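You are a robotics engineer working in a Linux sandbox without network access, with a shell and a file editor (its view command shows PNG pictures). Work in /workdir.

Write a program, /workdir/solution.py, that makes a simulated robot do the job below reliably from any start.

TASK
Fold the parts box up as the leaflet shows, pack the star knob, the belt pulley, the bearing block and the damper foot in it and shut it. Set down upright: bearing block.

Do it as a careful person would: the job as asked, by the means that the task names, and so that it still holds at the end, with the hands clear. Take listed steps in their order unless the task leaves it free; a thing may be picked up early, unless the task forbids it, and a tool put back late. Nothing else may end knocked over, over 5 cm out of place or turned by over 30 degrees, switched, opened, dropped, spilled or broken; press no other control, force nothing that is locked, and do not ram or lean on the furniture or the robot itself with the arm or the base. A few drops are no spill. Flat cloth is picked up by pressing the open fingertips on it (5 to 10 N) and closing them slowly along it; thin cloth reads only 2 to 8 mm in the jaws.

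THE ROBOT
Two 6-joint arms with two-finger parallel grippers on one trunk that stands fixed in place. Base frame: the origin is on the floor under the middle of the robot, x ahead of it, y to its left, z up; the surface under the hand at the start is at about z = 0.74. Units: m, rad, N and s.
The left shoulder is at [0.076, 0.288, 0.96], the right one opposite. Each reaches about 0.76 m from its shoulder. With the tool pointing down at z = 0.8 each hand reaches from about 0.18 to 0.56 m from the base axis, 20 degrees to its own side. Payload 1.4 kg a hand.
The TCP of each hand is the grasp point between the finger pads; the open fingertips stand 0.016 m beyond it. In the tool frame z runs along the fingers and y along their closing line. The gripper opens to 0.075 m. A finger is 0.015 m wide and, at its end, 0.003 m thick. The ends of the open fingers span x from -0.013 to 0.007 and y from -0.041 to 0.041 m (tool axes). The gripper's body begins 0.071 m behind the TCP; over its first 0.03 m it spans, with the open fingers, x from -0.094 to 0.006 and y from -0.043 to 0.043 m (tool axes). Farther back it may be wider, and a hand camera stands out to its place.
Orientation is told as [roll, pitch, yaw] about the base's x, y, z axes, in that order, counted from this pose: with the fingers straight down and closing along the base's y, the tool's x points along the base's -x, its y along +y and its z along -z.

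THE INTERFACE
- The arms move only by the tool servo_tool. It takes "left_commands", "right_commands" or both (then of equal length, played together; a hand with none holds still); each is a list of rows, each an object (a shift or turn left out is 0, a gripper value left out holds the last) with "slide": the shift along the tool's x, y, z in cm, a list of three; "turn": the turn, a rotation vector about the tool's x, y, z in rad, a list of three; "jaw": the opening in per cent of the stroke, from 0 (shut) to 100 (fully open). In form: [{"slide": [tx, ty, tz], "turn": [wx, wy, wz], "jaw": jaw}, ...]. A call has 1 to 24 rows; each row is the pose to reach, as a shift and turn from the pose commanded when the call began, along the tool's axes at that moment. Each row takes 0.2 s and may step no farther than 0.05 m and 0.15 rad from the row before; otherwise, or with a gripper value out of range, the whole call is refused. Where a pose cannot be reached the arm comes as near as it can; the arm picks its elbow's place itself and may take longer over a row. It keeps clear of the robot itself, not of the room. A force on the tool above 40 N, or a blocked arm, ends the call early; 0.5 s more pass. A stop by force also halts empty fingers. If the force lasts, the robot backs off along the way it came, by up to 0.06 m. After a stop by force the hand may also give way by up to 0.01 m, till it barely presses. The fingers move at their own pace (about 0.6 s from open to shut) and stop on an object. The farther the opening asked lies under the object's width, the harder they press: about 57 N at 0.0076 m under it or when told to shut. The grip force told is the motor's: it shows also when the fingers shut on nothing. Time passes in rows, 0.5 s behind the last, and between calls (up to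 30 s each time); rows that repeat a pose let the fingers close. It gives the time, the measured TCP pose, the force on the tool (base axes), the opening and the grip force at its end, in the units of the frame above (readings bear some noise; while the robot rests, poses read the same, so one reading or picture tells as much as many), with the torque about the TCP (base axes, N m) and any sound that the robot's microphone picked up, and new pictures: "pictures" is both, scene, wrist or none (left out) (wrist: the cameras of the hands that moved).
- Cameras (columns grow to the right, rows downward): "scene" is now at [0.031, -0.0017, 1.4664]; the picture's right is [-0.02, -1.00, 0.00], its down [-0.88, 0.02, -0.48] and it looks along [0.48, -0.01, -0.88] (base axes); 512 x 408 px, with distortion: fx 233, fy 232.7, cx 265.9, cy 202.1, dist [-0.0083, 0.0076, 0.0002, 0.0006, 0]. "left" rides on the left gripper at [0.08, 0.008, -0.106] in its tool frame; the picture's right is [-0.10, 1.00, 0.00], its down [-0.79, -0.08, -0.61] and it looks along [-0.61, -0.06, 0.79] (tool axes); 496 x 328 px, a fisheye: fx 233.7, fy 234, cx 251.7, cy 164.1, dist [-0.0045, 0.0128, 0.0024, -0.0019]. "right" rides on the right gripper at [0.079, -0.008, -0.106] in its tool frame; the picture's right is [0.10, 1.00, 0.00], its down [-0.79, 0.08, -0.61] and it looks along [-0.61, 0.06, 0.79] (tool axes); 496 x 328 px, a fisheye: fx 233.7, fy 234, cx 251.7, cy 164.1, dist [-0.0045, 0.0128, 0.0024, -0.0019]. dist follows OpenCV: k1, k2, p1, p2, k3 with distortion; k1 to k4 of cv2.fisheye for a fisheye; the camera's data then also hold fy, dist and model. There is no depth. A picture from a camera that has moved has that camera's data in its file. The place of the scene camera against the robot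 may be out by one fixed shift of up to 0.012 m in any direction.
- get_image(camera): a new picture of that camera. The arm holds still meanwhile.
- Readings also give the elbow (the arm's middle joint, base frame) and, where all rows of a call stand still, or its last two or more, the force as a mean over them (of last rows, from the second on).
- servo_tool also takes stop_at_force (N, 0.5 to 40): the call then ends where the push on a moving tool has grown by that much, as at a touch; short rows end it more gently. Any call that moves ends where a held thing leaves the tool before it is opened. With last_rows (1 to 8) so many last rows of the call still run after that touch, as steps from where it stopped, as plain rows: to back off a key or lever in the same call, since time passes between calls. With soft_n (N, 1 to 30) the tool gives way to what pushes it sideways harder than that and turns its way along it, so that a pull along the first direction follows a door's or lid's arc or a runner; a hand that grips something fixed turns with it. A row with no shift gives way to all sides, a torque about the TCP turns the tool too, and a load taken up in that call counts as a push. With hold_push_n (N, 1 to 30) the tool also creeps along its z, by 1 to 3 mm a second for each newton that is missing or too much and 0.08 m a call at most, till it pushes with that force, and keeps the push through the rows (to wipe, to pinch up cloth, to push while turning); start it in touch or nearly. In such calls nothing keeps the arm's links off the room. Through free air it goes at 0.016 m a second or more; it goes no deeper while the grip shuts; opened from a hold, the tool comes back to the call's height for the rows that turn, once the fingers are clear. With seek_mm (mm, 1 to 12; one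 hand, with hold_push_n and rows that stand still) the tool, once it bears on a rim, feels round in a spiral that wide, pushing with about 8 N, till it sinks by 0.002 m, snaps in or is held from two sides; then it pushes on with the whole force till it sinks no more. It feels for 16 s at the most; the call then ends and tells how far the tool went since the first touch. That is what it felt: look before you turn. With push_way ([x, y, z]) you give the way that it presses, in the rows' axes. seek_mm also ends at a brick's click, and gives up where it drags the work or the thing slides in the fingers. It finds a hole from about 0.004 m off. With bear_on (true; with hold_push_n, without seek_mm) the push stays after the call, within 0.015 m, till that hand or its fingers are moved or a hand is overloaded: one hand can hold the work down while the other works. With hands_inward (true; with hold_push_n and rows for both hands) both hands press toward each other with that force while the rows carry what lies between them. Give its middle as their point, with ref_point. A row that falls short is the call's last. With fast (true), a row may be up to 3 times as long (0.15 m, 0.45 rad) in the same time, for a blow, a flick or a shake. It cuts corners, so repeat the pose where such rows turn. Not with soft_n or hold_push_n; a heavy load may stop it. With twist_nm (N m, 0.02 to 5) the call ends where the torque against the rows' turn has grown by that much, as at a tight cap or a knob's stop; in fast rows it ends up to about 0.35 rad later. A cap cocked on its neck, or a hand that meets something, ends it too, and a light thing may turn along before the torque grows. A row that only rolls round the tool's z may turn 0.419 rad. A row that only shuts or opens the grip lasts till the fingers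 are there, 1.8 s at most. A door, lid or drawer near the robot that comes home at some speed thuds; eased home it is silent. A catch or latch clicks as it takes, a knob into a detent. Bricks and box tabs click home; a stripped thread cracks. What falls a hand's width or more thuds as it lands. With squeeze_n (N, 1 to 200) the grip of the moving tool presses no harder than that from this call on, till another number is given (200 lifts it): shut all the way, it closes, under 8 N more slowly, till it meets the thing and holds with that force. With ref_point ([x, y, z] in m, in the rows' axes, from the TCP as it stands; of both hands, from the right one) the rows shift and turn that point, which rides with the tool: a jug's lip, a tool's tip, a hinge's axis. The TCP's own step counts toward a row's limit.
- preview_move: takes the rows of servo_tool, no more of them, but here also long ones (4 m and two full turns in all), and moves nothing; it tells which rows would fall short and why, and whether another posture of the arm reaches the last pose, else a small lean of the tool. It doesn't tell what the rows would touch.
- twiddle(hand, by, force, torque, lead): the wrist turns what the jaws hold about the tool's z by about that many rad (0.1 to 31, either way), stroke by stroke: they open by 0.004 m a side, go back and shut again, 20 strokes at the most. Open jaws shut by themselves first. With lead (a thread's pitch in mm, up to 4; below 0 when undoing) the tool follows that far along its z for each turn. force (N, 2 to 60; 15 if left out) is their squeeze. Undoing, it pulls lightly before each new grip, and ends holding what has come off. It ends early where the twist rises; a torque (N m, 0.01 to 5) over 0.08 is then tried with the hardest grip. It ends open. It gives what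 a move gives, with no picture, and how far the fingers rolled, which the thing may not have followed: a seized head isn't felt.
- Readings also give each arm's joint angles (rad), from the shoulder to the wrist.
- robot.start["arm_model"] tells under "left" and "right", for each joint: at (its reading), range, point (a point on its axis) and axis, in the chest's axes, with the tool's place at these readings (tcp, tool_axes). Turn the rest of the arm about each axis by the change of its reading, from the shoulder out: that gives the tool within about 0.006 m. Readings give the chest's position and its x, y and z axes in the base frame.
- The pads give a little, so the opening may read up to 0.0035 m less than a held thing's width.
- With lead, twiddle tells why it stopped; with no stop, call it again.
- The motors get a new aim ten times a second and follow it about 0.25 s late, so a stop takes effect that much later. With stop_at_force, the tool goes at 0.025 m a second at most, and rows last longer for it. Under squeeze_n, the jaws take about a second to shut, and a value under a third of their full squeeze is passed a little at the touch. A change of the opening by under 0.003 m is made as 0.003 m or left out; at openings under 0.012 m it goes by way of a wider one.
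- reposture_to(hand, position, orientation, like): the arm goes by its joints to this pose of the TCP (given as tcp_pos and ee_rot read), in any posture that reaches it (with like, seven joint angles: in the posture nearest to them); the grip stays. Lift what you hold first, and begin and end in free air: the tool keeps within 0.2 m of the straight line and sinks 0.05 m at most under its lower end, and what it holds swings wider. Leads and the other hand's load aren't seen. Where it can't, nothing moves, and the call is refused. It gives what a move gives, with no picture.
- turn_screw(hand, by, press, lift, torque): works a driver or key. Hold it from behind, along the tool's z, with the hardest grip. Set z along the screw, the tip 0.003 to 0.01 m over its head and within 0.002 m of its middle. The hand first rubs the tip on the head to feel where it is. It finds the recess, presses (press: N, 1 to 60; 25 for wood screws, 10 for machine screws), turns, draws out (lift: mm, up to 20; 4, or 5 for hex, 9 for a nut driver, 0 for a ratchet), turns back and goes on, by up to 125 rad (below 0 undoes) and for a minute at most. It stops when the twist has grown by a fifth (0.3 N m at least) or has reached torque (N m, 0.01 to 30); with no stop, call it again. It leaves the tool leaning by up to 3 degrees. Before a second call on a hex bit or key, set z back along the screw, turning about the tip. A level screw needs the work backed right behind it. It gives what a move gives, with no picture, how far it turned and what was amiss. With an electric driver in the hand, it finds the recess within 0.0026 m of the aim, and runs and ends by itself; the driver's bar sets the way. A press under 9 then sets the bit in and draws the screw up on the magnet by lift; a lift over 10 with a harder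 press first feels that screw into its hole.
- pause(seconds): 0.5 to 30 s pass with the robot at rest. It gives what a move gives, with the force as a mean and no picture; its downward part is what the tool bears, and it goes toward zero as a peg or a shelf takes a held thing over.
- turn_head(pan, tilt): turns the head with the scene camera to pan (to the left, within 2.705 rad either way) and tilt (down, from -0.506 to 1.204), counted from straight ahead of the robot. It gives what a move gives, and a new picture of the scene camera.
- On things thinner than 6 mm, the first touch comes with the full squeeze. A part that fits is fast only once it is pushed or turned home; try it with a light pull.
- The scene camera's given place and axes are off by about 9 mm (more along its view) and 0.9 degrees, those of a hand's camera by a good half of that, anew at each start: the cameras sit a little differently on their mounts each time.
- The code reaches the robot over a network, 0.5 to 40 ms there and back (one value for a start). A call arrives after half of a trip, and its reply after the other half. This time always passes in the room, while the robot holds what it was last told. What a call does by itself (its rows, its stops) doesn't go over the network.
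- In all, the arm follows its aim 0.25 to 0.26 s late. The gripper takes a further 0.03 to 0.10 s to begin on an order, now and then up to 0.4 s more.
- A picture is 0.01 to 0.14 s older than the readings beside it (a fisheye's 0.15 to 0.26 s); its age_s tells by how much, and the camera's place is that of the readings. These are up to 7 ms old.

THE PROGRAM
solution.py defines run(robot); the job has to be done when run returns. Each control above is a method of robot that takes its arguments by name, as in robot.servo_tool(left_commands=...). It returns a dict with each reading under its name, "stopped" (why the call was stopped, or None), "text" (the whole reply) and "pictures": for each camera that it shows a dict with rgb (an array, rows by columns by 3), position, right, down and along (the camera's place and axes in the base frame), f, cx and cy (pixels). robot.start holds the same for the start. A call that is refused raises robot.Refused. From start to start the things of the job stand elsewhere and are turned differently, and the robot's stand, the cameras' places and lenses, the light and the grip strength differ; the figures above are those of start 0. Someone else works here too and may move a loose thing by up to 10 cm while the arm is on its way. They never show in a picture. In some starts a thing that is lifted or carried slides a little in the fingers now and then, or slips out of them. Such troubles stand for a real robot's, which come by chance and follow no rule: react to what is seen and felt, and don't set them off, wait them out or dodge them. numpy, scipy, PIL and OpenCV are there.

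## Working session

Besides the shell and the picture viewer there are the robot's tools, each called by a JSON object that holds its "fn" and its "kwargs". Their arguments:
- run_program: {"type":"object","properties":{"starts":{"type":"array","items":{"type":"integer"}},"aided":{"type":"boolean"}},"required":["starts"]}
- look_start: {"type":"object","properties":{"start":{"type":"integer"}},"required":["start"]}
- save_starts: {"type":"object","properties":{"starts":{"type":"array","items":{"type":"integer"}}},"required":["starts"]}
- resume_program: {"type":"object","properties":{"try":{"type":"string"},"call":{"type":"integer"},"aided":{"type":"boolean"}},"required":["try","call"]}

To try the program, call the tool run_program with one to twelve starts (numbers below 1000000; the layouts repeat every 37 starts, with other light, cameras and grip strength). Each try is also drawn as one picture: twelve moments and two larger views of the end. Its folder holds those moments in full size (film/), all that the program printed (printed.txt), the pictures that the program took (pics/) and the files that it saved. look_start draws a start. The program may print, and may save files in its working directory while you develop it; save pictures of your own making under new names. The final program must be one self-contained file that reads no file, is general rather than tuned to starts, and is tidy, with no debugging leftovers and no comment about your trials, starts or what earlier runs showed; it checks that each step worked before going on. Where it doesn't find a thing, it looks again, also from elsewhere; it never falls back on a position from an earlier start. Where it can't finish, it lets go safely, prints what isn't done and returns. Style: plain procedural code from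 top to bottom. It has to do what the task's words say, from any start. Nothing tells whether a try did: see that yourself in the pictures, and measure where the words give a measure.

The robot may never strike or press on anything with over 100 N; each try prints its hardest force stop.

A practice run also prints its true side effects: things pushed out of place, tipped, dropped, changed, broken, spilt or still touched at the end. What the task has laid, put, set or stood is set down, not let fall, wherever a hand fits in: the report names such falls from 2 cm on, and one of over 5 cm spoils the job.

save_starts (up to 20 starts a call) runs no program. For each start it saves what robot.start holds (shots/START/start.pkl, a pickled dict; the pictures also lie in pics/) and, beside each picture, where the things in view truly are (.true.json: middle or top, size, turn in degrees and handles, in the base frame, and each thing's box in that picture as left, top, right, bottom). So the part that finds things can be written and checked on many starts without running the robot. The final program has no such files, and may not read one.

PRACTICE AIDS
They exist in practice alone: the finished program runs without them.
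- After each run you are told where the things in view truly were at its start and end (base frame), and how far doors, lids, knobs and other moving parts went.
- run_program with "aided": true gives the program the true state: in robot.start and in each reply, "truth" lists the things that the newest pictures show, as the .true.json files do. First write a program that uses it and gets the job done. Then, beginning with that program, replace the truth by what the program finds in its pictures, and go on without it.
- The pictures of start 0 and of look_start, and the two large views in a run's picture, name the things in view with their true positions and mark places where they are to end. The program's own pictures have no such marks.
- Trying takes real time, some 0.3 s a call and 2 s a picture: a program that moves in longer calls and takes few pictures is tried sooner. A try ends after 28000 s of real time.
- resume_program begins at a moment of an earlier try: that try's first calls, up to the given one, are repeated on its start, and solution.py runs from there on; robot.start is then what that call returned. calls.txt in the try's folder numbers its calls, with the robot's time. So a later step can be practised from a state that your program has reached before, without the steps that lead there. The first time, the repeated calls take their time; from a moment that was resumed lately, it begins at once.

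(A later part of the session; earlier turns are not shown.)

View /workdir/v/a.png

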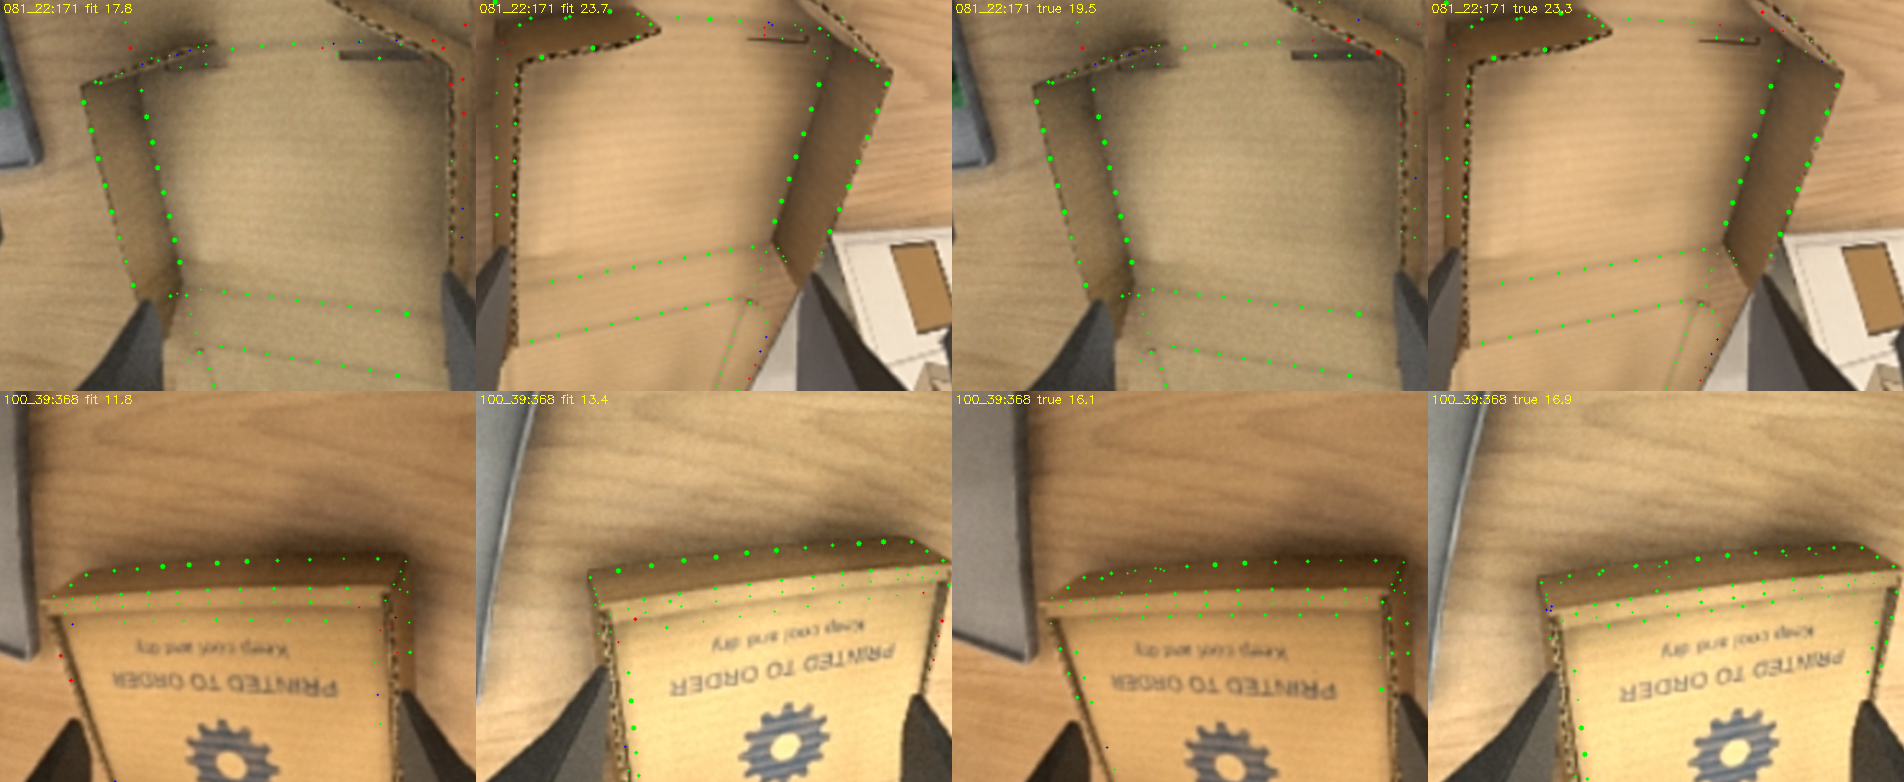

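```bash
cd /workdir && ls src exp tools && wc -l src/* && cat src/10_motion.py
```

```text
exp:
e1.py
e2.py
e3.py
e4.py
e5.py
e6.py
f1.py
f2.py
g0.py
g1.py
g2.py
g3.py
g4.py
h1.py
h2.py
k0.py
k1.py
k2.py
k3.py
k4.py
k5.py
k6.py
m1.py
m2.py
m3.py
m4.py
m5.py
n1.py
n2.py
p1.py
r0.py
r1.py
s1.py
s2.py
s3.py
s4.py

src:
10_motion.py
20_vision.py
30_calib.py
40_survey.py
50_hands.py
54_see.py
55_look.py
57_blank.py
60_fold.py
70_pack.py
80_shut.py
85_run.py
90_dev.py

tools:
al0.py
b.sh
calchk.py
cam.py
cl0.py
cl1.py
d1.py
d10.py
d11.py
d12.py
d13.py
d14.py
d15.py
d16.py
d17.py
d18.py
d19.py
d2.py
d3.py
d4.py
d5.py
d6.py
d7.py
d8.py
d9.py
design.py
dry.py
dry0.py
ed.py
kin.py
lay2.py
lay3.py
lay4.py
layouts.py
ld.py
lib.py
maps.py
mont.py
p1.py
p2.py
p3.py
p4.py
p5.py
p6.py
plot.py
s1.py
s2.py
show.py
t.sh
t1.py
t2.py
t3.py
t4.py
t5.py
t6.py
truth.py
w0.py
w1.py
w2.py
w3.py
w4.py
  248 src/10_motion.py
  246 src/20_vision.py
   98 src/30_calib.py
  113 src/40_survey.py
  155 src/50_hands.py
  173 src/54_see.py
   17 src/55_look.py
  164 src/57_blank.py
  340 src/60_fold.py
  263 src/70_pack.py
  112 src/80_shut.py
   57 src/85_run.py
   24 src/90_dev.py
 2010 total
import re
from itertools import permutations

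import numpy as np
import cv2
from numpy.lib.stride_tricks import sliding_window_view
from scipy.ndimage import gaussian_filter1d, maximum_filter1d
from scipy.optimize import least_squares
from scipy.spatial.transform import Rotation as Rot

SIDE = {'left': 1, 'right': -1}
OTHER = {'left': 'right', 'right': 'left'}
SHOULDER = {'left': np.array([60.0, 300, 960]), 'right': np.array([60.0, -300, 960])}
TABLE = 740.0
DOWN = np.diag([-1.0, 1.0, -1.0])
LIMITS = np.array([[-2.583, 3.019], [-1.535, 2.059], [0.035, 3.054], [-1.535, 1.535], [0.035, 3.106], [-2.059, 2.059]])
STIFFNESS = np.array([270.0, 330, 280, 20, 22, 10])
FRICTION = np.radians([0.05, 0.2, 0.12, 0.25, 0.29, 0.29])
NO_LOAD = np.zeros(6)
STAY = (None, None, None, None)
S = {}


class Trouble(Exception):
    """A step could not be brought about."""


class Halted(Trouble):
    """The robot ended a move early."""


# ---------------------------------------------------------------- geometry

def vec(*a):
    return np.array(a, float)


def norm(v):
    return np.linalg.norm(v, axis=-1)


def unit(v):
    return np.asarray(v, float) / norm(v)[..., None]


def grid(*axes):
    return np.stack(np.meshgrid(*axes), -1).reshape(-1, len(axes))


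def sin(a):
    return np.sin(np.radians(a))


def cos(a):
    return np.cos(np.radians(a))


def wrap(a):
    return (a + 180) % 360 - 180


def rx(a):
    return np.array([[1, 0, 0], [0, cos(a), -sin(a)], [0, sin(a), cos(a)]])


def ry(a):
    return np.array([[cos(a), 0, sin(a)], [0, 1, 0], [-sin(a), 0, cos(a)]])


def rz(a):
    return np.array([[cos(a), -sin(a), 0], [sin(a), cos(a), 0], [0, 0, 1]])


def turn(v):
    return cv2.Rodrigues(np.asarray(v, float))[0]


def turn_of(R):
    return Rot.from_matrix(R).as_rotvec()


# ---------------------------------------------------------------- arms

def pose_for(hand, q):
    """Tool pose for joint angles (rad)."""
    s, d = SIDE[hand], np.degrees(q)
    base, pitch = rz(-s * d[0]), d[1] + d[2] + d[3]
    wrist = vec(20, 0, 0) + ry(d[1]) @ vec(0, 0, 264) + ry(d[1] + d[2]) @ vec(-60, 0, 245) + ry(pitch) @ vec(0, 0, 74)
    R = base @ ry(pitch) @ rx(s * (90 - d[4])) @ rz(-s * d[5])
    return SHOULDER[hand] + base @ wrist + R @ vec(44, 0, 166.3), R


def joints_for(hand, p, R):
    """Joint angles for a tool pose, and their least distance from a limit (below 0: out of reach)."""
    s = SIDE[hand]
    w = p - R @ vec(44, 0, 166.3) - SHOULDER[hand]
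    az = np.arctan2(w[1], w[0])
    L = rz(-np.degrees(az)) @ R
    z = L[:, 2]
    ph = np.arctan2(z[0], z[2]) % (2 * np.pi)
    a, b = np.hypot(w[0], w[1]) - 20 - 74 * np.sin(ph), w[2] - 74 * np.cos(ph)
    l1, l2, d = 264, np.hypot(245, 60), np.hypot(a, b)
    e = np.arccos(np.clip((d * d - l1 * l1 - l2 * l2) / (2 * l1 * l2), -1, 1))
    q2 = np.arctan2(a, b) - np.arctan2(l2 * np.sin(e), l1 + l2 * np.cos(e))
    q3 = e + np.arctan2(60, 245)
    x0 = vec(np.cos(ph), 0, -np.sin(ph))
    q = vec(-s * az, q2, q3, ph - q2 - q3, np.arccos(np.clip(-s * z[1], -1, 1)), s * np.arctan2(L[:, 1] @ x0, L[:, 0] @ x0))
    return q, min((q - LIMITS[:, 0]).min(), (LIMITS[:, 1] - q).min(), (l1 + l2 - d) / 170)


def true_pose(hand, q, cal):
    """Where the tool really is when the motors read q; cal holds joint offsets and a shift of the arm's foot."""
    p, R = pose_for(hand, q + np.radians(cal[:6]))
    return p + cal[6:9], R


def motor_joints(hand, p, R):
    """What the motors have to read so that the tool really is at p, R, and the least distance from a limit."""
    cal = S['cal'][hand]
    q, room = joints_for(hand, p - cal[6:9], R)
    q = q - np.radians(cal[:6])
    return q, min((q - LIMITS[:, 0]).min(), (LIMITS[:, 1] - q).min(), room + 0.05)


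def give(hand, q, load):
    """How far the soft joints yield when the tool exerts a load (force in N, torque about the TCP in N mm)."""
    if not load.any():
        return np.zeros(6)
    p, R = pose_for(hand, q)
    moved = [pose_for(hand, q + step) for step in np.eye(6) * 1e-4]
    return vec(*[np.r_[a - p, (A @ R.T)[[2, 0, 1], [1, 2, 0]]] @ load for a, A in moved]) * 10 / STIFFNESS


def call(name, **args):
    try:
        reply = getattr(S['robot'], name)(**args)
    except S['robot'].Refused as refusal:
        raise Halted('a move was refused: %s' % refusal)
    if 'left_tcp_pos' in reply:
        S['read'] = reply
    S['reply'] = reply
    S['heard'] += str(reply.get('heard') or '')
    return reply


def read_pose(hand):
    r = S['read']
    return vec(*r[hand + '_tcp_pos']) * 1000, Rot.from_euler('xyz', r[hand + '_ee_rot']).as_matrix() @ DOWN


def read_joints(hand):
    return joints_for(hand, *read_pose(hand))[0]


def where(hand):
    return true_pose(hand, read_joints(hand), S['cal'][hand])


def aim(hand):
    return true_pose(hand, S['aim'][hand], S['cal'][hand])


def gap(hand):
    return S['read'][hand + '_finger_gap'] * 1000


def force(hand):
    return vec(*S['read'][hand + '_wrist_force'])


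def rest_at(hand, q):
    S['aim'][hand], S['sent'][hand], S['load'][hand], S['trim'][hand] = q, pose_for(hand, q), np.zeros(6), np.zeros(6)


def begin(robot):
    S.clear()
    S.update(robot=robot, reply=robot.start, read=robot.start, views=[], places=[], folds={}, fast=set(), heard='')
    S.update({key: {} for key in ('aim', 'sent', 'load', 'trim', 'lag', 'jaw', 'cal', 'tips')})
    for hand in SIDE:
        rest_at(hand, read_joints(hand))
        S['jaw'][hand], S['cal'][hand], S['tips'][hand], S['lag'][hand] = gap(hand), np.zeros(15), [], np.zeros(6)
    for hand in SIDE:
        anchor(hand)


def anchor(hand):
    """In free air: command the hand's aim outright, so that later shifts count from a known pose."""
    q = S['aim'][hand]
    p, R = pose_for(hand, q)
    call('reposture_to', hand=hand, position=(p / 1000).tolist(), orientation=Rot.from_matrix(R @ DOWN).as_euler('xyz').tolist())
    rest_at(hand, q)


def command(hand, p, R, opening, load):
    """The pose to send so that the tool, in spite of friction and softness, is at p, R and exerts the load."""
    q = motor_joints(hand, p, R)[0]
    S['lag'][hand] = np.clip(S['lag'][hand] + q - S['aim'][hand], -FRICTION, FRICTION)
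    S['aim'][hand], S['jaw'][hand], S['load'][hand] = q, opening, load
    return (*pose_for(hand, q + give(hand, q, load) + S['lag'][hand] + S['trim'][hand]), opening)


def move(left=None, right=None, step=30, **options):
    """Play lists of poses (position, rotation, opening, load; None: unchanged); pose i of both lists is reached together."""
    ways = {h: w for h, w in (('left', left), ('right', right)) if w}
    rows = {h: [] for h in ways}
    last = {h: (*aim(h), S['jaw'][h], S['load'][h]) for h in ways}
    for i in range(max(len(w) for w in ways.values())):
        goal = {h: [old if new is None else new for new, old in zip(w[min(i, len(w) - 1)], last[h])] for h, w in ways.items()}
        n = 1
        for h in ways:
            (p0, R0, _, f0), (p1, R1, _, f1) = last[h], goal[h]
            far, angle, load = norm(p1 - p0), norm(turn_of(R0.T @ R1)), norm(f1[:3] - f0[:3])
            n = max(n, int(np.ceil(max(far / step, (far + 5 * load) / 42, (angle + 0.015 * load) / 0.125) - 1e-3)))
        for h in ways:
            (p0, R0, j0, f0), (p1, R1, j1, f1) = last[h], goal[h]
            w = turn_of(R0.T @ R1)
            rows[h] += [(p0 + (p1 - p0) * t, R0 @ turn(w * t), j0 + (j1 - j0) * t, f0 + (f1 - f0) * t) for t in np.arange(1, n + 1) / n]
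        last = goal
    for first in range(0, len(next(iter(rows.values()))), 24):
        args = dict(options)
        for h in ways:
            p0, R0 = S['sent'][h]
            part = [command(h, *row) for row in rows[h][first:first + 24]]
            args[h + '_commands'] = [{'slide': (R0.T @ (p - p0) / 10).tolist(), 'turn': turn_of(R0.T @ R).tolist(),
                                      'jaw': float(np.clip(j / 0.75, 0, 100))} for p, R, j in part]
            S['sent'][h] = part[-1][:2]
        reply = call('servo_tool', **args)
        if reply['stopped'] or 'hand out of reach' in reply['text']:
            rest = {h: [(*aim(h), S['jaw'][h], S['load'][h])] for h in SIDE}
            for h in SIDE:
                if reply['stopped'] or h + ' hand out of reach' in reply['text']:
                    rest_at(h, read_joints(h))
            S['adrift'] = True
            let_slip = re.search(r'row (\d+).*left the tool', reply['stopped'] or '')
            if S.get('carrying') or not let_slip:
                raise Halted(reply['stopped'] or 'a pose was out of reach')
            return move(**{**rest, **{h: rows[h][first + int(let_slip[1]) - 1:] or rows[h][-1:] for h in ways}}, step=step, **options)


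def go(hand, *way, **options):
    move(**{hand: list(way)}, **options)


def settle(*hands, **options):
    """In free air: take out what the joints still lack of their aim."""
    for hand in hands:
        S['trim'][hand] = np.clip(S['trim'][hand] + S['aim'][hand] - read_joints(hand), -0.015, 0.015)
    move(**{hand: [STAY] for hand in hands}, **options)
```

```bash
cd /workdir && cat src/54_see.py src/55_look.py src/85_run.py exp/r0.py exp/r1.py tools/b.sh
```

```text
# ---------------------------------------------------------------- seeing the folded box
# The brightness across each mark is foretold by casting rays at the panels, and compared with the picture's.

def make_slabs():
    """The panels as convex bodies: their names, and per face its normal, its offset and whether it is a cut edge."""
    slabs = []
    for name, (_, _, _, outline) in PANELS.items():
        hinges = [(vec(*p[1]), vec(*p[2])) for child, p in PANELS.items() if p[0] and name in (child, p[0])]
        for part in ([0, 1, 10, 11], [2, 3, 4, 5], [6, 7, 8, 9]) if name == 'inner' else [slice(None)]:
            corners, faces = np.array(outline, float)[part], [(0, 0, 1, 3, 0), (0, 0, -1, 0, 0)]
            for a, b in zip(corners, np.roll(corners, -1, 0)):
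                n = unit(b - a)[::-1] * [1, -1]
                faces.append((*n, 0, n @ a, not any(abs((a - h) @ w) + abs((b - h) @ w) < 0.1 for h, w in hinges)))
            slabs.append((name, (faces + faces[:2])[:8]))
    return [name for name, _ in slabs], np.array([faces for _, faces in slabs], np.float32)


SLABS = make_slabs()
ACROSS = np.arange(-16, 17) / 2
WINDOW = np.exp(-ACROSS ** 2 / 18) / np.exp(-ACROSS ** 2 / 18).sum()
NEARBY = grid(np.arange(-14, 15, 2), np.arange(-14, 15, 2), np.arange(-4, 5) * 1.25)
FAR_ROUND = grid(np.arange(-90, 91, 30), np.arange(-90, 91, 30), np.arange(-30, 31, 10))


def shade(rays, eye, placed):
    """Depth and log brightness along rays: faces are darker the more they turn from the ceiling, and near other faces."""
    names, faces = SLABS
    normals = (faces[..., :3] @ np.array([placed[name][0].T for name in names])).astype(np.float32)
    ahead = (faces[..., 3:4] + normals @ np.array([placed[name][1] - eye for name in names])[..., None]).astype(np.float32)
    rays, each = rays.astype(np.float32), np.arange(len(rays))
    rate = normals @ rays.T + np.float32(1e-9)
    far = ahead / rate
    enter = far * (rate < 0)
    depth = enter.max(1)
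    depth[depth > np.where(rate < 0, np.inf, far).min(1)] = np.inf
    slab = depth.argmin(0)
    face, card = enter[slab, :, each].argmax(1), depth[slab, each] < np.inf
    facing = np.where(card[:, None], normals[slab, face], UP)
    depth = np.where(card, depth[slab, each], eye[2] / np.maximum(-rays[:, 2], 0.05))
    probe = (rays * depth[:, None] + facing * 42).astype(np.float32)
    near = np.clip(1 - np.minimum((normals @ probe.T - ahead).max(1).min(0), probe[:, 2] + eye[2]) / 42, 0, 1)
    lit = np.where(card, 0.62 * facing[:, 2] - 0.42, 0.06)
    return depth, lit - 0.42 * near ** 2.3 * np.maximum(lit + 0.9, 0.2) - 0.6 * card * faces[slab, face, 4]


def compare(pic, cam, folds, reach, panels=PANELS):
    """For the visible marks: numbers, picture points, normals, weights, and how well they fit at each half pixel of shift."""
    placed, ids = frames(folds), np.nonzero(np.isin(MARKS[0], list(panels)))[0]
    ends = mark_places(folds, ids, vec(-0.9, 0, 0.9))
    uv = project(pic, cam, ends)
    keep = (sample(pic['free'], uv, cv2.INTER_NEAREST).min(1) > 0) & (norm(uv[:, 2] - uv[:, 0]) > 3)
    ids, ends, centre, along = ids[keep], ends[keep], uv[keep, 1], (uv[keep, 2] - uv[keep, 0]) / 2
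    if not len(ids):
        return ids, centre, centre, np.zeros(0), np.zeros((0, 4 * reach + 1))
    sight = ends[:, 1] - cam[0]
    across = unit(np.cross(sight, ends[:, 2] - ends[:, 0])) * norm(sight)[:, None] / pic['f']
    rays = unit(sight[:, None] + across[:, None] * ACROSS[:, None])
    depth, model = [a.reshape(len(ids), -1) for a in shade(rays.reshape(-1, 3), cam[0], placed)]
    inside = [placed[name][0][:, 2] @ way < 0 for name, way in zip(MARKS[0][ids], sight)]
    groove = np.select([MARKS[1][ids] == 'slot', MARKS[1][ids] != 'edge'], [0.4, 0.1]) * inside
    model = gaussian_filter1d(model - groove[:, None] * np.exp(-(ACROSS / 1.8) ** 2), 2, axis=1, order=1, mode='nearest') * 2
    step, shifts = project(pic, cam, ends[:, 1] + across) - centre, np.arange(-16 - 2 * reach, 17 + 2 * reach) / 2
    points = centre[:, None, None] + step[:, None, None] * shifts[:, None, None] + along[:, None, None] * np.linspace(-1, 1, 9)[:, None]
    seen = gaussian_filter1d(sample(pic['light'], points).mean(2), 1.2, axis=1, order=1, mode='nearest') * 2
    seen, free = [sliding_window_view(a, len(ACROSS), 1) for a in (seen, sample(pic['free'], points, cv2.INTER_NEAREST).min(2))]
    foretold, found, clear = (model ** 2 @ WINDOW)[:, None] + 1e-6, seen ** 2 @ WINDOW + 1e-5, free @ WINDOW > 0.93
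    alike = (seen * model[:, None]) @ WINDOW / np.sqrt(np.sqrt(foretold * found) * (foretold + found) / 2)
    keep = (depth[:, 12:21].max(1) > norm(sight) - 7) & clear.any(1)
    weight = foretold[:, 0] / (foretold[:, 0] + 0.012 ** 2) / np.maximum(np.exp(-norm(centre[:, None] - centre) ** 2 / 50) @ keep, 1)
    normal = unit(along[:, ::-1] * [-1, 1])
    return [a[keep] for a in (ids, centre, normal / (normal * step).sum(1)[:, None], weight, (alike - 0.4) * weight[:, None] * clear)]


def camera_at(view, place, error=np.zeros(6)):
    """A hand's camera in the frame of the box at this place."""
    position, R = expected_camera(view, S['cal'][view['hand']], place)
    return position + error[:3], turn(np.radians(error[3:])) @ R


def shifts_of(view, marks, folds, place, error, loose=()):
    """By how many pixels the marks shift across per unit of the box's place, of the camera's error and of the loose folds."""
    ids, uv, normal = marks[:3]
    points, cam = mark_places(folds, ids), camera_at(view, place, error)
    moved = [(camera_at(view, place + step[:3], error + step[3:]), points) for step in np.eye(9) * 0.1]
    moved += [(cam, mark_places({**folds, name: folds.get(name, 0) + 0.1}, ids)) for name in loose]
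    return np.stack([((project(view['pic'], *m) - uv) * normal).sum(1) * 10 for m in moved], 1)


def vote_place(views, folds, place, panels):
    """The place near this one that the marks speak for most, after their worth."""
    votes = -0.002 * norm(NEARBY * [1, 1, 2]) ** 2
    for view in views:
        marks = compare(view['pic'], camera_at(view, place), folds, 16, panels)
        columns = np.clip(32.5 + 2 * shifts_of(view, marks, folds, place, np.zeros(6))[:, :3] @ NEARBY.T, 0, 64).astype(int)
        votes = votes + np.take_along_axis(maximum_filter1d(marks[4], 5, axis=1), columns, 1).sum(0)
    return votes.max(), place + NEARBY[votes.argmax()]


def refine(views, fit, loose, reaches, panels=PANELS):
    """Fit the box's place, the loose folds and a small error of each camera to the marks."""
    x, first = np.r_[fit['place'], [fit['folds'].get(name, 0) for name in loose], np.ravel(fit['errors'])], 3 + len(loose)
    usual, spread = np.r_[x[:first], np.zeros(6 * len(views))], np.r_[20, 20, 8, [5] * len(loose), [1, 1, 1, 0.22, 0.22, 0.22] * len(views)]
    for reach in (*reaches, 1):
        place, folds, errors = x[:3], {**fit['folds'], **dict(zip(loose, x[3:]))}, x[first:].reshape(-1, 6)
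        found = [compare(view['pic'], camera_at(view, place, error), folds, reach, panels) for view, error in zip(views, errors)]
        weight, table = [np.concatenate([marks[i] for marks in found]) for i in (3, 4)]
        if reach == 1:
            break
        J = np.vstack([shifts_of(view, marks, folds, place, errors[i], loose) @ np.eye(len(x))[np.r_[0:3, first + 6 * i:first + 6 * i + 6, 3:first]]
                       for i, (view, marks) in enumerate(zip(views, found))])
        j = np.clip((table * np.exp(-np.linspace(-0.7, 0.7, 4 * reach + 1) ** 2)).argmax(1), 1, 4 * reach - 1)
        a, b, c = [table[np.arange(len(j)), j + k] for k in (-1, 0, 1)]
        shift = (j - 2 * reach + np.clip((a - c) / np.minimum(2 * (a - 2 * b + c), -1e-6), -1, 1)) / 2
        sure, step = np.clip(b / 0.4, 0, 1) * np.clip((2 * b - a - c) / 0.015, 0, 1), 0 * x
        for _ in range(5):
            w = sure / (max(0.7, reach / 3.5) ** 2 + (shift - J @ step) ** 2 / 2)
            step = np.linalg.solve(J.T @ (J * w[:, None]) + np.diag(spread ** -2), J.T @ (w * shift) + (usual - x) / spread ** 2)
        x = x + step
    worth = table.max(1).sum()
    return {'place': place, 'folds': folds, 'errors': errors, 'worth': worth, 'share': worth / (0.6 * weight.sum() + 3)}


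def carried_by(name):
    return [name] + [n for child, p in PANELS.items() if p[0] == name for n in carried_by(child)]


def settings(name):
    """The ways in which a fold, and those that go with it, may stand."""
    if name == 'rim':
        return [{'front': a, 'rim': b * k, 'inner': b * (1 - k)} for a in range(0, 96, 5) for b in range(0, 181, 15) for k in (0.25, 0.5)]
    if name == 'back':
        return [{'back': a, 'lid': b} for a in (0, 10, 20, 30, 42, 54, 66, 78, 90) for b in range(0, 94 if a > 70 else 45, 3)]
    return [{name: a} for a in range(-60 if 'ear' in name else 0, 125 if 'ear' in name else 101, 3)]


def scan(views, fit, name):
    """Try all settings of a fold: first by the marks of its own panels, then the best ones by all marks."""
    cams, choices = [camera_at(view, fit['place'], error) for view, error in zip(views, fit['errors'])], settings(name)
    present = {key: fit['folds'].get(key, 0) for key in choices[0]}

    def worth(choice, panels):
        change = min(max(abs(choice[key] - present[key]) for key in present) / 15, 1)
        return sum(compare(view['pic'], cam, {**fit['folds'], **choice}, 2, panels)[4].max(1).sum() for view, cam in zip(views, cams)) - change

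    best = []
    for choice in sorted(choices, key=lambda choice: -worth(choice, carried_by(next(iter(present))))):
        if len(best) < 8 and all(max(abs(choice[key] - other[key]) for key in present) > 5 for other in best):
            best.append(choice)
    return {**fit, 'folds': {**fit['folds'], **max([present] + best, key=lambda choice: worth(choice, PANELS))}}


def recognise(views, doubtful, shifts):
    """Find the box in the views, near its last place or its shifts, and measure the folds; the doubtful ones may stand anyhow."""
    folds, fits = S['folds'], []
    known = set(PANELS) - {n for name in doubtful for key in settings(name)[0] for n in carried_by(key)} if len(shifts) > 1 else PANELS
    for _, place in sorted((vote_place(views, folds, S['places'][-1] + shift, known) for shift in shifts), key=lambda vote: -vote[0])[:3]:
        fit = refine(views, {'place': place, 'folds': folds, 'errors': np.zeros((len(views), 6))}, (), (4,), known)
        for name in doubtful:
            fit = scan(views, fit, name)
        raised = {n for name in PANELS if name in doubtful or abs(fit['folds'].get(name, 0)) > 4 for n in carried_by(name)}
        fits.append(refine(views, fit, sorted(raised - S['fast']), (5, 3, 2, 2)))
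    return max(fits, key=lambda fit: fit['worth'])


def mask_fingers(view):
    for finger in (-1, 1):
        uv = project(view['pic'], mounted(view['mount'], S['cal'][view['hand']]), finger_points(view['gap'], [finger]))
        hull = cv2.convexHull(np.round(uv).astype(np.int32))
        cv2.fillConvexPoly(view['pic']['free'], hull, 0)
        cv2.polylines(view['pic']['free'], [hull], True, 0, 3)
    return view


# ---------------------------------------------------------------- looking

def watching(point, R, distance, opening=75):
    """The pose from which a hand's camera sees a point of the box frame, clear of the fingers."""
    return pose(point, R, vec(80, 0, -106) + vec(-0.38, 0, 0.925) * distance, opening)


SIGHTS = {'creases': ((25, -10, 5), 44, 270), 'sides': ((15, -5, 20), 22, 285), 'front': ((15, -58, 20), 22, 285),
          'body': ((15, 15, 20), 22, 305), 'lid': ((15, 130, 80), 22, 255)}


def look_pose(hand, sight=None):
    (x, y, z), out, distance = SIGHTS[sight or S['sight']]
    s, leans = -SIDE[hand], ((0, 0), (-6, 0), (8, 4), (12, 10), (16, 16), (24, 10), (30, 18), (8, -8), (16, -16))
    return easiest(hand, [watching((x * s, y, z), rx(t) @ ry((out + more) * s) @ rz(90), distance) for t, more in leans], lambda p: [p])


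# ---------------------------------------------------------------- the job

def let_go():
    """Open whichever hand holds something, draw both back and up, and start afresh from where they then are."""
    for _ in range(3):
        for hand in SIDE:
            rest_at(hand, read_joints(hand))
        try:
            jaws(**{hand: min(gap(hand) + 18, 75) if S['read'][hand + '_grasp_force'] > 3 and gap(hand) > 1 else gap(hand) for hand in SIDE})
            backs = {hand: backed((*aim(hand), None), 20) for hand in SIDE if aim(hand)[0][2] < TABLE + 200}
            if backs:
                move(**{hand: [p, (p[0] + unit(UP - p[1][:, 2]) * 55, None, None, None)] for hand, p in backs.items()}, step=15)
            break
        except Halted:
            continue
    for hand in SIDE:
        anchor(hand)


def bring_about(what, action, done, will_do=None, tries=3):
    """Do a step and look at the result; do it again while it has not worked."""
    for attempt in range(tries):
        if done():
            return
        try:
            action(attempt)
        except Trouble as trouble:
            print('%s: %s' % (what, trouble))
            let_go()
        look()
    if not (will_do or done)():
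        raise Trouble(what + ' did not come about')


def fold_walls():
    S['sight'] = 'creases'
    look()
    for s in (1, -1):
        name = HAND[s] + ' side'
        bring_about(name + "'s crease", lambda attempt: crease_side(s, attempt), lambda: fold(name) > 8, tries=4)
    S['sight'] = 'sides'
    for s in (-1, 1):
        name = HAND[s] + ' side'
        bring_about(name, lambda attempt: fold_side(s, attempt), lambda: fold(name) > 81.5, lambda: fold(name) > 78)
    S['sight'] = 'front'
    for s in (1, -1):
        name = HAND[s] + ' front ear'
        bring_about(name, lambda attempt: fold_front_ear(s, attempt), lambda: fold(name) > 79, lambda: fold(name) > 65)
    bring_about('front crease', crease_front, lambda: fold('front') > 14)
    bring_about('front wall', roll_front, lambda: fold('front') > 80 and fold('rim') + fold('inner') > 165)
    bring_about('tabs', seat_front, lambda: S['heard'].count('click') >= 2, lambda: fold('rim') > 82)
    S['sight'] = 'body'
    for s in (-1, 1):
        name = HAND[s] + ' back ear'
        bring_about(name, lambda attempt: fold_back_ear(s, attempt), lambda: fold(name) > 78, lambda: fold(name) > 65)
REC=[]; _call=call; _bring=bring_about; _drag=drag_blank; _sight=sight_blank
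DEV={'pics':False,'split':24}; TR=open('trace.txt','w')
def call(name,**a):
    import sys
    S['calls']=S.get('calls',0)+1
    if DEV['pics'] and name=='servo_tool' and 'pictures' not in a: a['pictures']='wrist'
    r=_call(name,**a)
    if name=='turn_head': REC.append(dict(tag='scene',pic=r['pictures']['scene'],truth=T(),calls=S['calls']))
    f=sys._getframe(1); names=[]
    while f and len(names)<2:
        if f.f_code.co_name not in('move','go','play'): names.append(f.f_code.co_name+(':%d'%(f.f_lineno-f.f_code.co_firstlineno) if f.f_code.co_name not in('travel','jaws','settle','snap') else ''))
        f=f.f_back
    if S['places']:
        c,B=here(); hh=[h for h in SIDE if h+'_commands' in a]; Tr=T(); fo=tf(Tr); inv={v:k for k,v in MINE.items()}; old=S.setdefault('traced',{})
        ch=' '.join(f'{inv[k]}{v:.0f}' for k,v in fo.items() if abs(v-old.get(k,0))>1.5); old.update({k:v for k,v in fo.items() if abs(v-old.get(k,0))>1.5})
        i3=lambda v:','.join('%.0f'%x for x in v).replace('-0,','0,')
        tip=lambda p:p[0]+p[1][:,2]*16
        d=''
        if 'parts box' in Tr and 'err' in S:
            d=tb(Tr)+S['err']-S['places'][-1]; d[2]=wrap(d[2]); d[:2]=B[:2,:2].T@d[:2]; t=Tr['parts box']['tilt']; d=(f'box d{i3(d)}' if abs(d).max()>1.5 else '')+(f' t{t}' if t else '')
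        print(S['calls'],names[0] if ':' in names[0] else names[0]+'<'+names[1],*[f"{h[0].upper()}[{i3(B.T@(tip(aim(h))-c))}] e{i3(B.T@(tip(where(h))-tip(aim(h))))} F{i3(B.T@force(h))} g{gap(h):.0f}" for h in hh],ch,d,r.get('heard') or '',
              'STOP '+r['stopped'][:70] if r.get('stopped') else '','REACH '+r['text'][r['text'].index('out of reach')-30:][:200] if 'out of reach' in r.get('text','') else '',file=TR,flush=True)
    return r
import inspect
exec(open('/workdir/src/10_motion.py').read().split('def move(')[1].split('def go(')[0].join(['def move(','']).replace(', 24):',", DEV['split']):").replace('first + 24',"first + DEV['split']"))
def slim(v): return {**v,'pic':{k:x for k,x in v['pic'].items() if k not in('light','free')}}
def state(): return pickle.loads(pickle.dumps({k:v for k,v in S.items() if k not in('robot','reply','read','views','tips')}))
def dump(): pickle.dump(REC,open('rec.pkl','wb'))
def look():
    views=[]; S.setdefault('sight','body')
    for sight in ['lid']*(20<fold('back')<70)+[S['sight']]:
        travel(**{h:look_pose(h,sight) for h in SIDE})
        if S.pop('adrift',0): anchor('left'); anchor('right')
        views+=snap(*SIDE)
        if sight=='lid': S['folds'].update(tf(T()))
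    Tr=T(); before=state()
    if 'err' not in S: S['err']=S['places'][-1]-tb(Tr); S['err'][2]=wrap(S['err'][2]); print('err',S['err'],'edge',round(S['edge']),'taken',round(S['taken']))
    if 'parts box' in Tr: S['places'].append(tb(Tr)+S['err'])
    S['folds'].update(tf(Tr))
    REC.append(dict(tag=S.get('step'),views=[slim(v) for v in views],truth=Tr,before=before,state=state(),calls=S['calls']))
    old=before.get('shown',{}); new={k:round(v) for k,v in tf(Tr).items() if abs(v-old.get(k,0))>3.5}; S['shown']={**old,**new}
    inv={v:k for k,v in MINE.items()}; d=S['places'][-1]-before['places'][-1]
    print(f"{S['calls']}:"+' '.join(f'{inv[k]}{v}' for k,v in new.items())+(f' d{np.round(d).astype(int)}' if abs(d).max()>4 else ''),end='; ')
def bring_about(what,*a,**k):
    S['step']=what; _bring(what,*a,**k)
def sight_blank(hand,number):
    n=len(S['views']); ok=_sight(hand,number)
    if not ok: print('miss',hand[0],number,end='; ')
    if ok and S.get('dragged') is not None and 'parts box' in T():
        d=tb(T())-S.pop('dragged'); d[2]=wrap(d[2]); print('drag',np.round(d).astype(int),end='; ')
    return ok
def drag_blank(path):
    _drag(path); S['dragged']=S['places'][-1].copy()
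def restore(robot,run,calls):
    r=[r for r in pickle.load(open(f'/workdir/runs/{run}/rec.pkl','rb')) if r['calls']==calls and 'state' in r][0]
    S.clear(); S.update(r['state'],robot=robot,reply=robot.start,read=robot.start,views=[],tips={h:[] for h in SIDE})
def resume(robot,*points):
    q=np.r_[[joints_for(h,vec(*robot.start[h+'_tcp_pos'])*1000,Rot.from_euler('xyz',robot.start[h+'_ee_rot']).as_matrix()@DOWN)[0] for h in SIDE]]
    def off(pt):
        r=[r for r in pickle.load(open(f'/workdir/runs/{pt[0]}/rec.pkl','rb')) if r['calls']==pt[1] and 'state' in r][0]
        return abs(np.array([r['state']['aim'][h] for h in SIDE])-q).sum()
    restore(robot,*min(points,key=off))
def guarded(job):
    try: job()
    except Exception as e:
        import traceback; print('FAIL',S.get('calls'),repr(e)[:150],[(f.name,f.lineno) for f in traceback.extract_tb(e.__traceback__)][-4:])
    dump()
_find=find_part; _pp=pack_part
def find_part(name,pic,cam,near=None):
    o,p=_find(name,pic,cam,near); t=T().get(name)
    REC.append(dict(tag='part',name=name,pic={k:x for k,x in pic.items() if k not in('light','free')},cam=cam,near=near,truth=t,calls=S['calls']))
    if t and o>0: d=p[:2]-vec(*t['centre'][:2])*1000-S['err'][:2]; print(S['calls'],'see',name,f'{o:.2f}',np.round(d,1),round(wrap(2*(p[2]-t['yaw']))/2) if name==BLOCK else '',file=TR)
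    else: print(S['calls'],'see',name,o,bool(t),file=TR)
    return o,p
def pack_part(name,waiting,plan):
    _pp(name,waiting,plan); t=T().get(name); c,B=here()
    print(f"{S['calls']}:{name[:3]} {plan[1][0]}{plan[2]}",np.round((B.T@(vec(*t['centre'])*1000+[*S['err'][:2],0]-c))[:2]-SPOTS[S['packed'][name]][:2]).astype(int) if t else '?',f"t{t['tilt']}" if t and t['tilt'] else '',end='; ')
def ending():
    S['step']='pack'; pack(); look()
    S['step']='shut'; straighten(work_place('shut')); S['sight']='front'; shut_lid(0); look()
def lid_on():
    S['step']='lid'; fold_lid(0); look(); ending()
def run(robot):
    def job():
        begin(robot); locate_blank(); place_blank(); fold_walls(); lid_on()
    guarded(job)
#!/bin/bash
cd /workdir; f=""; for x in "$@"; do f="$f exp/$x.py"; done; cat src/*.py $f > solution.py; python -m py_compile solution.py
```

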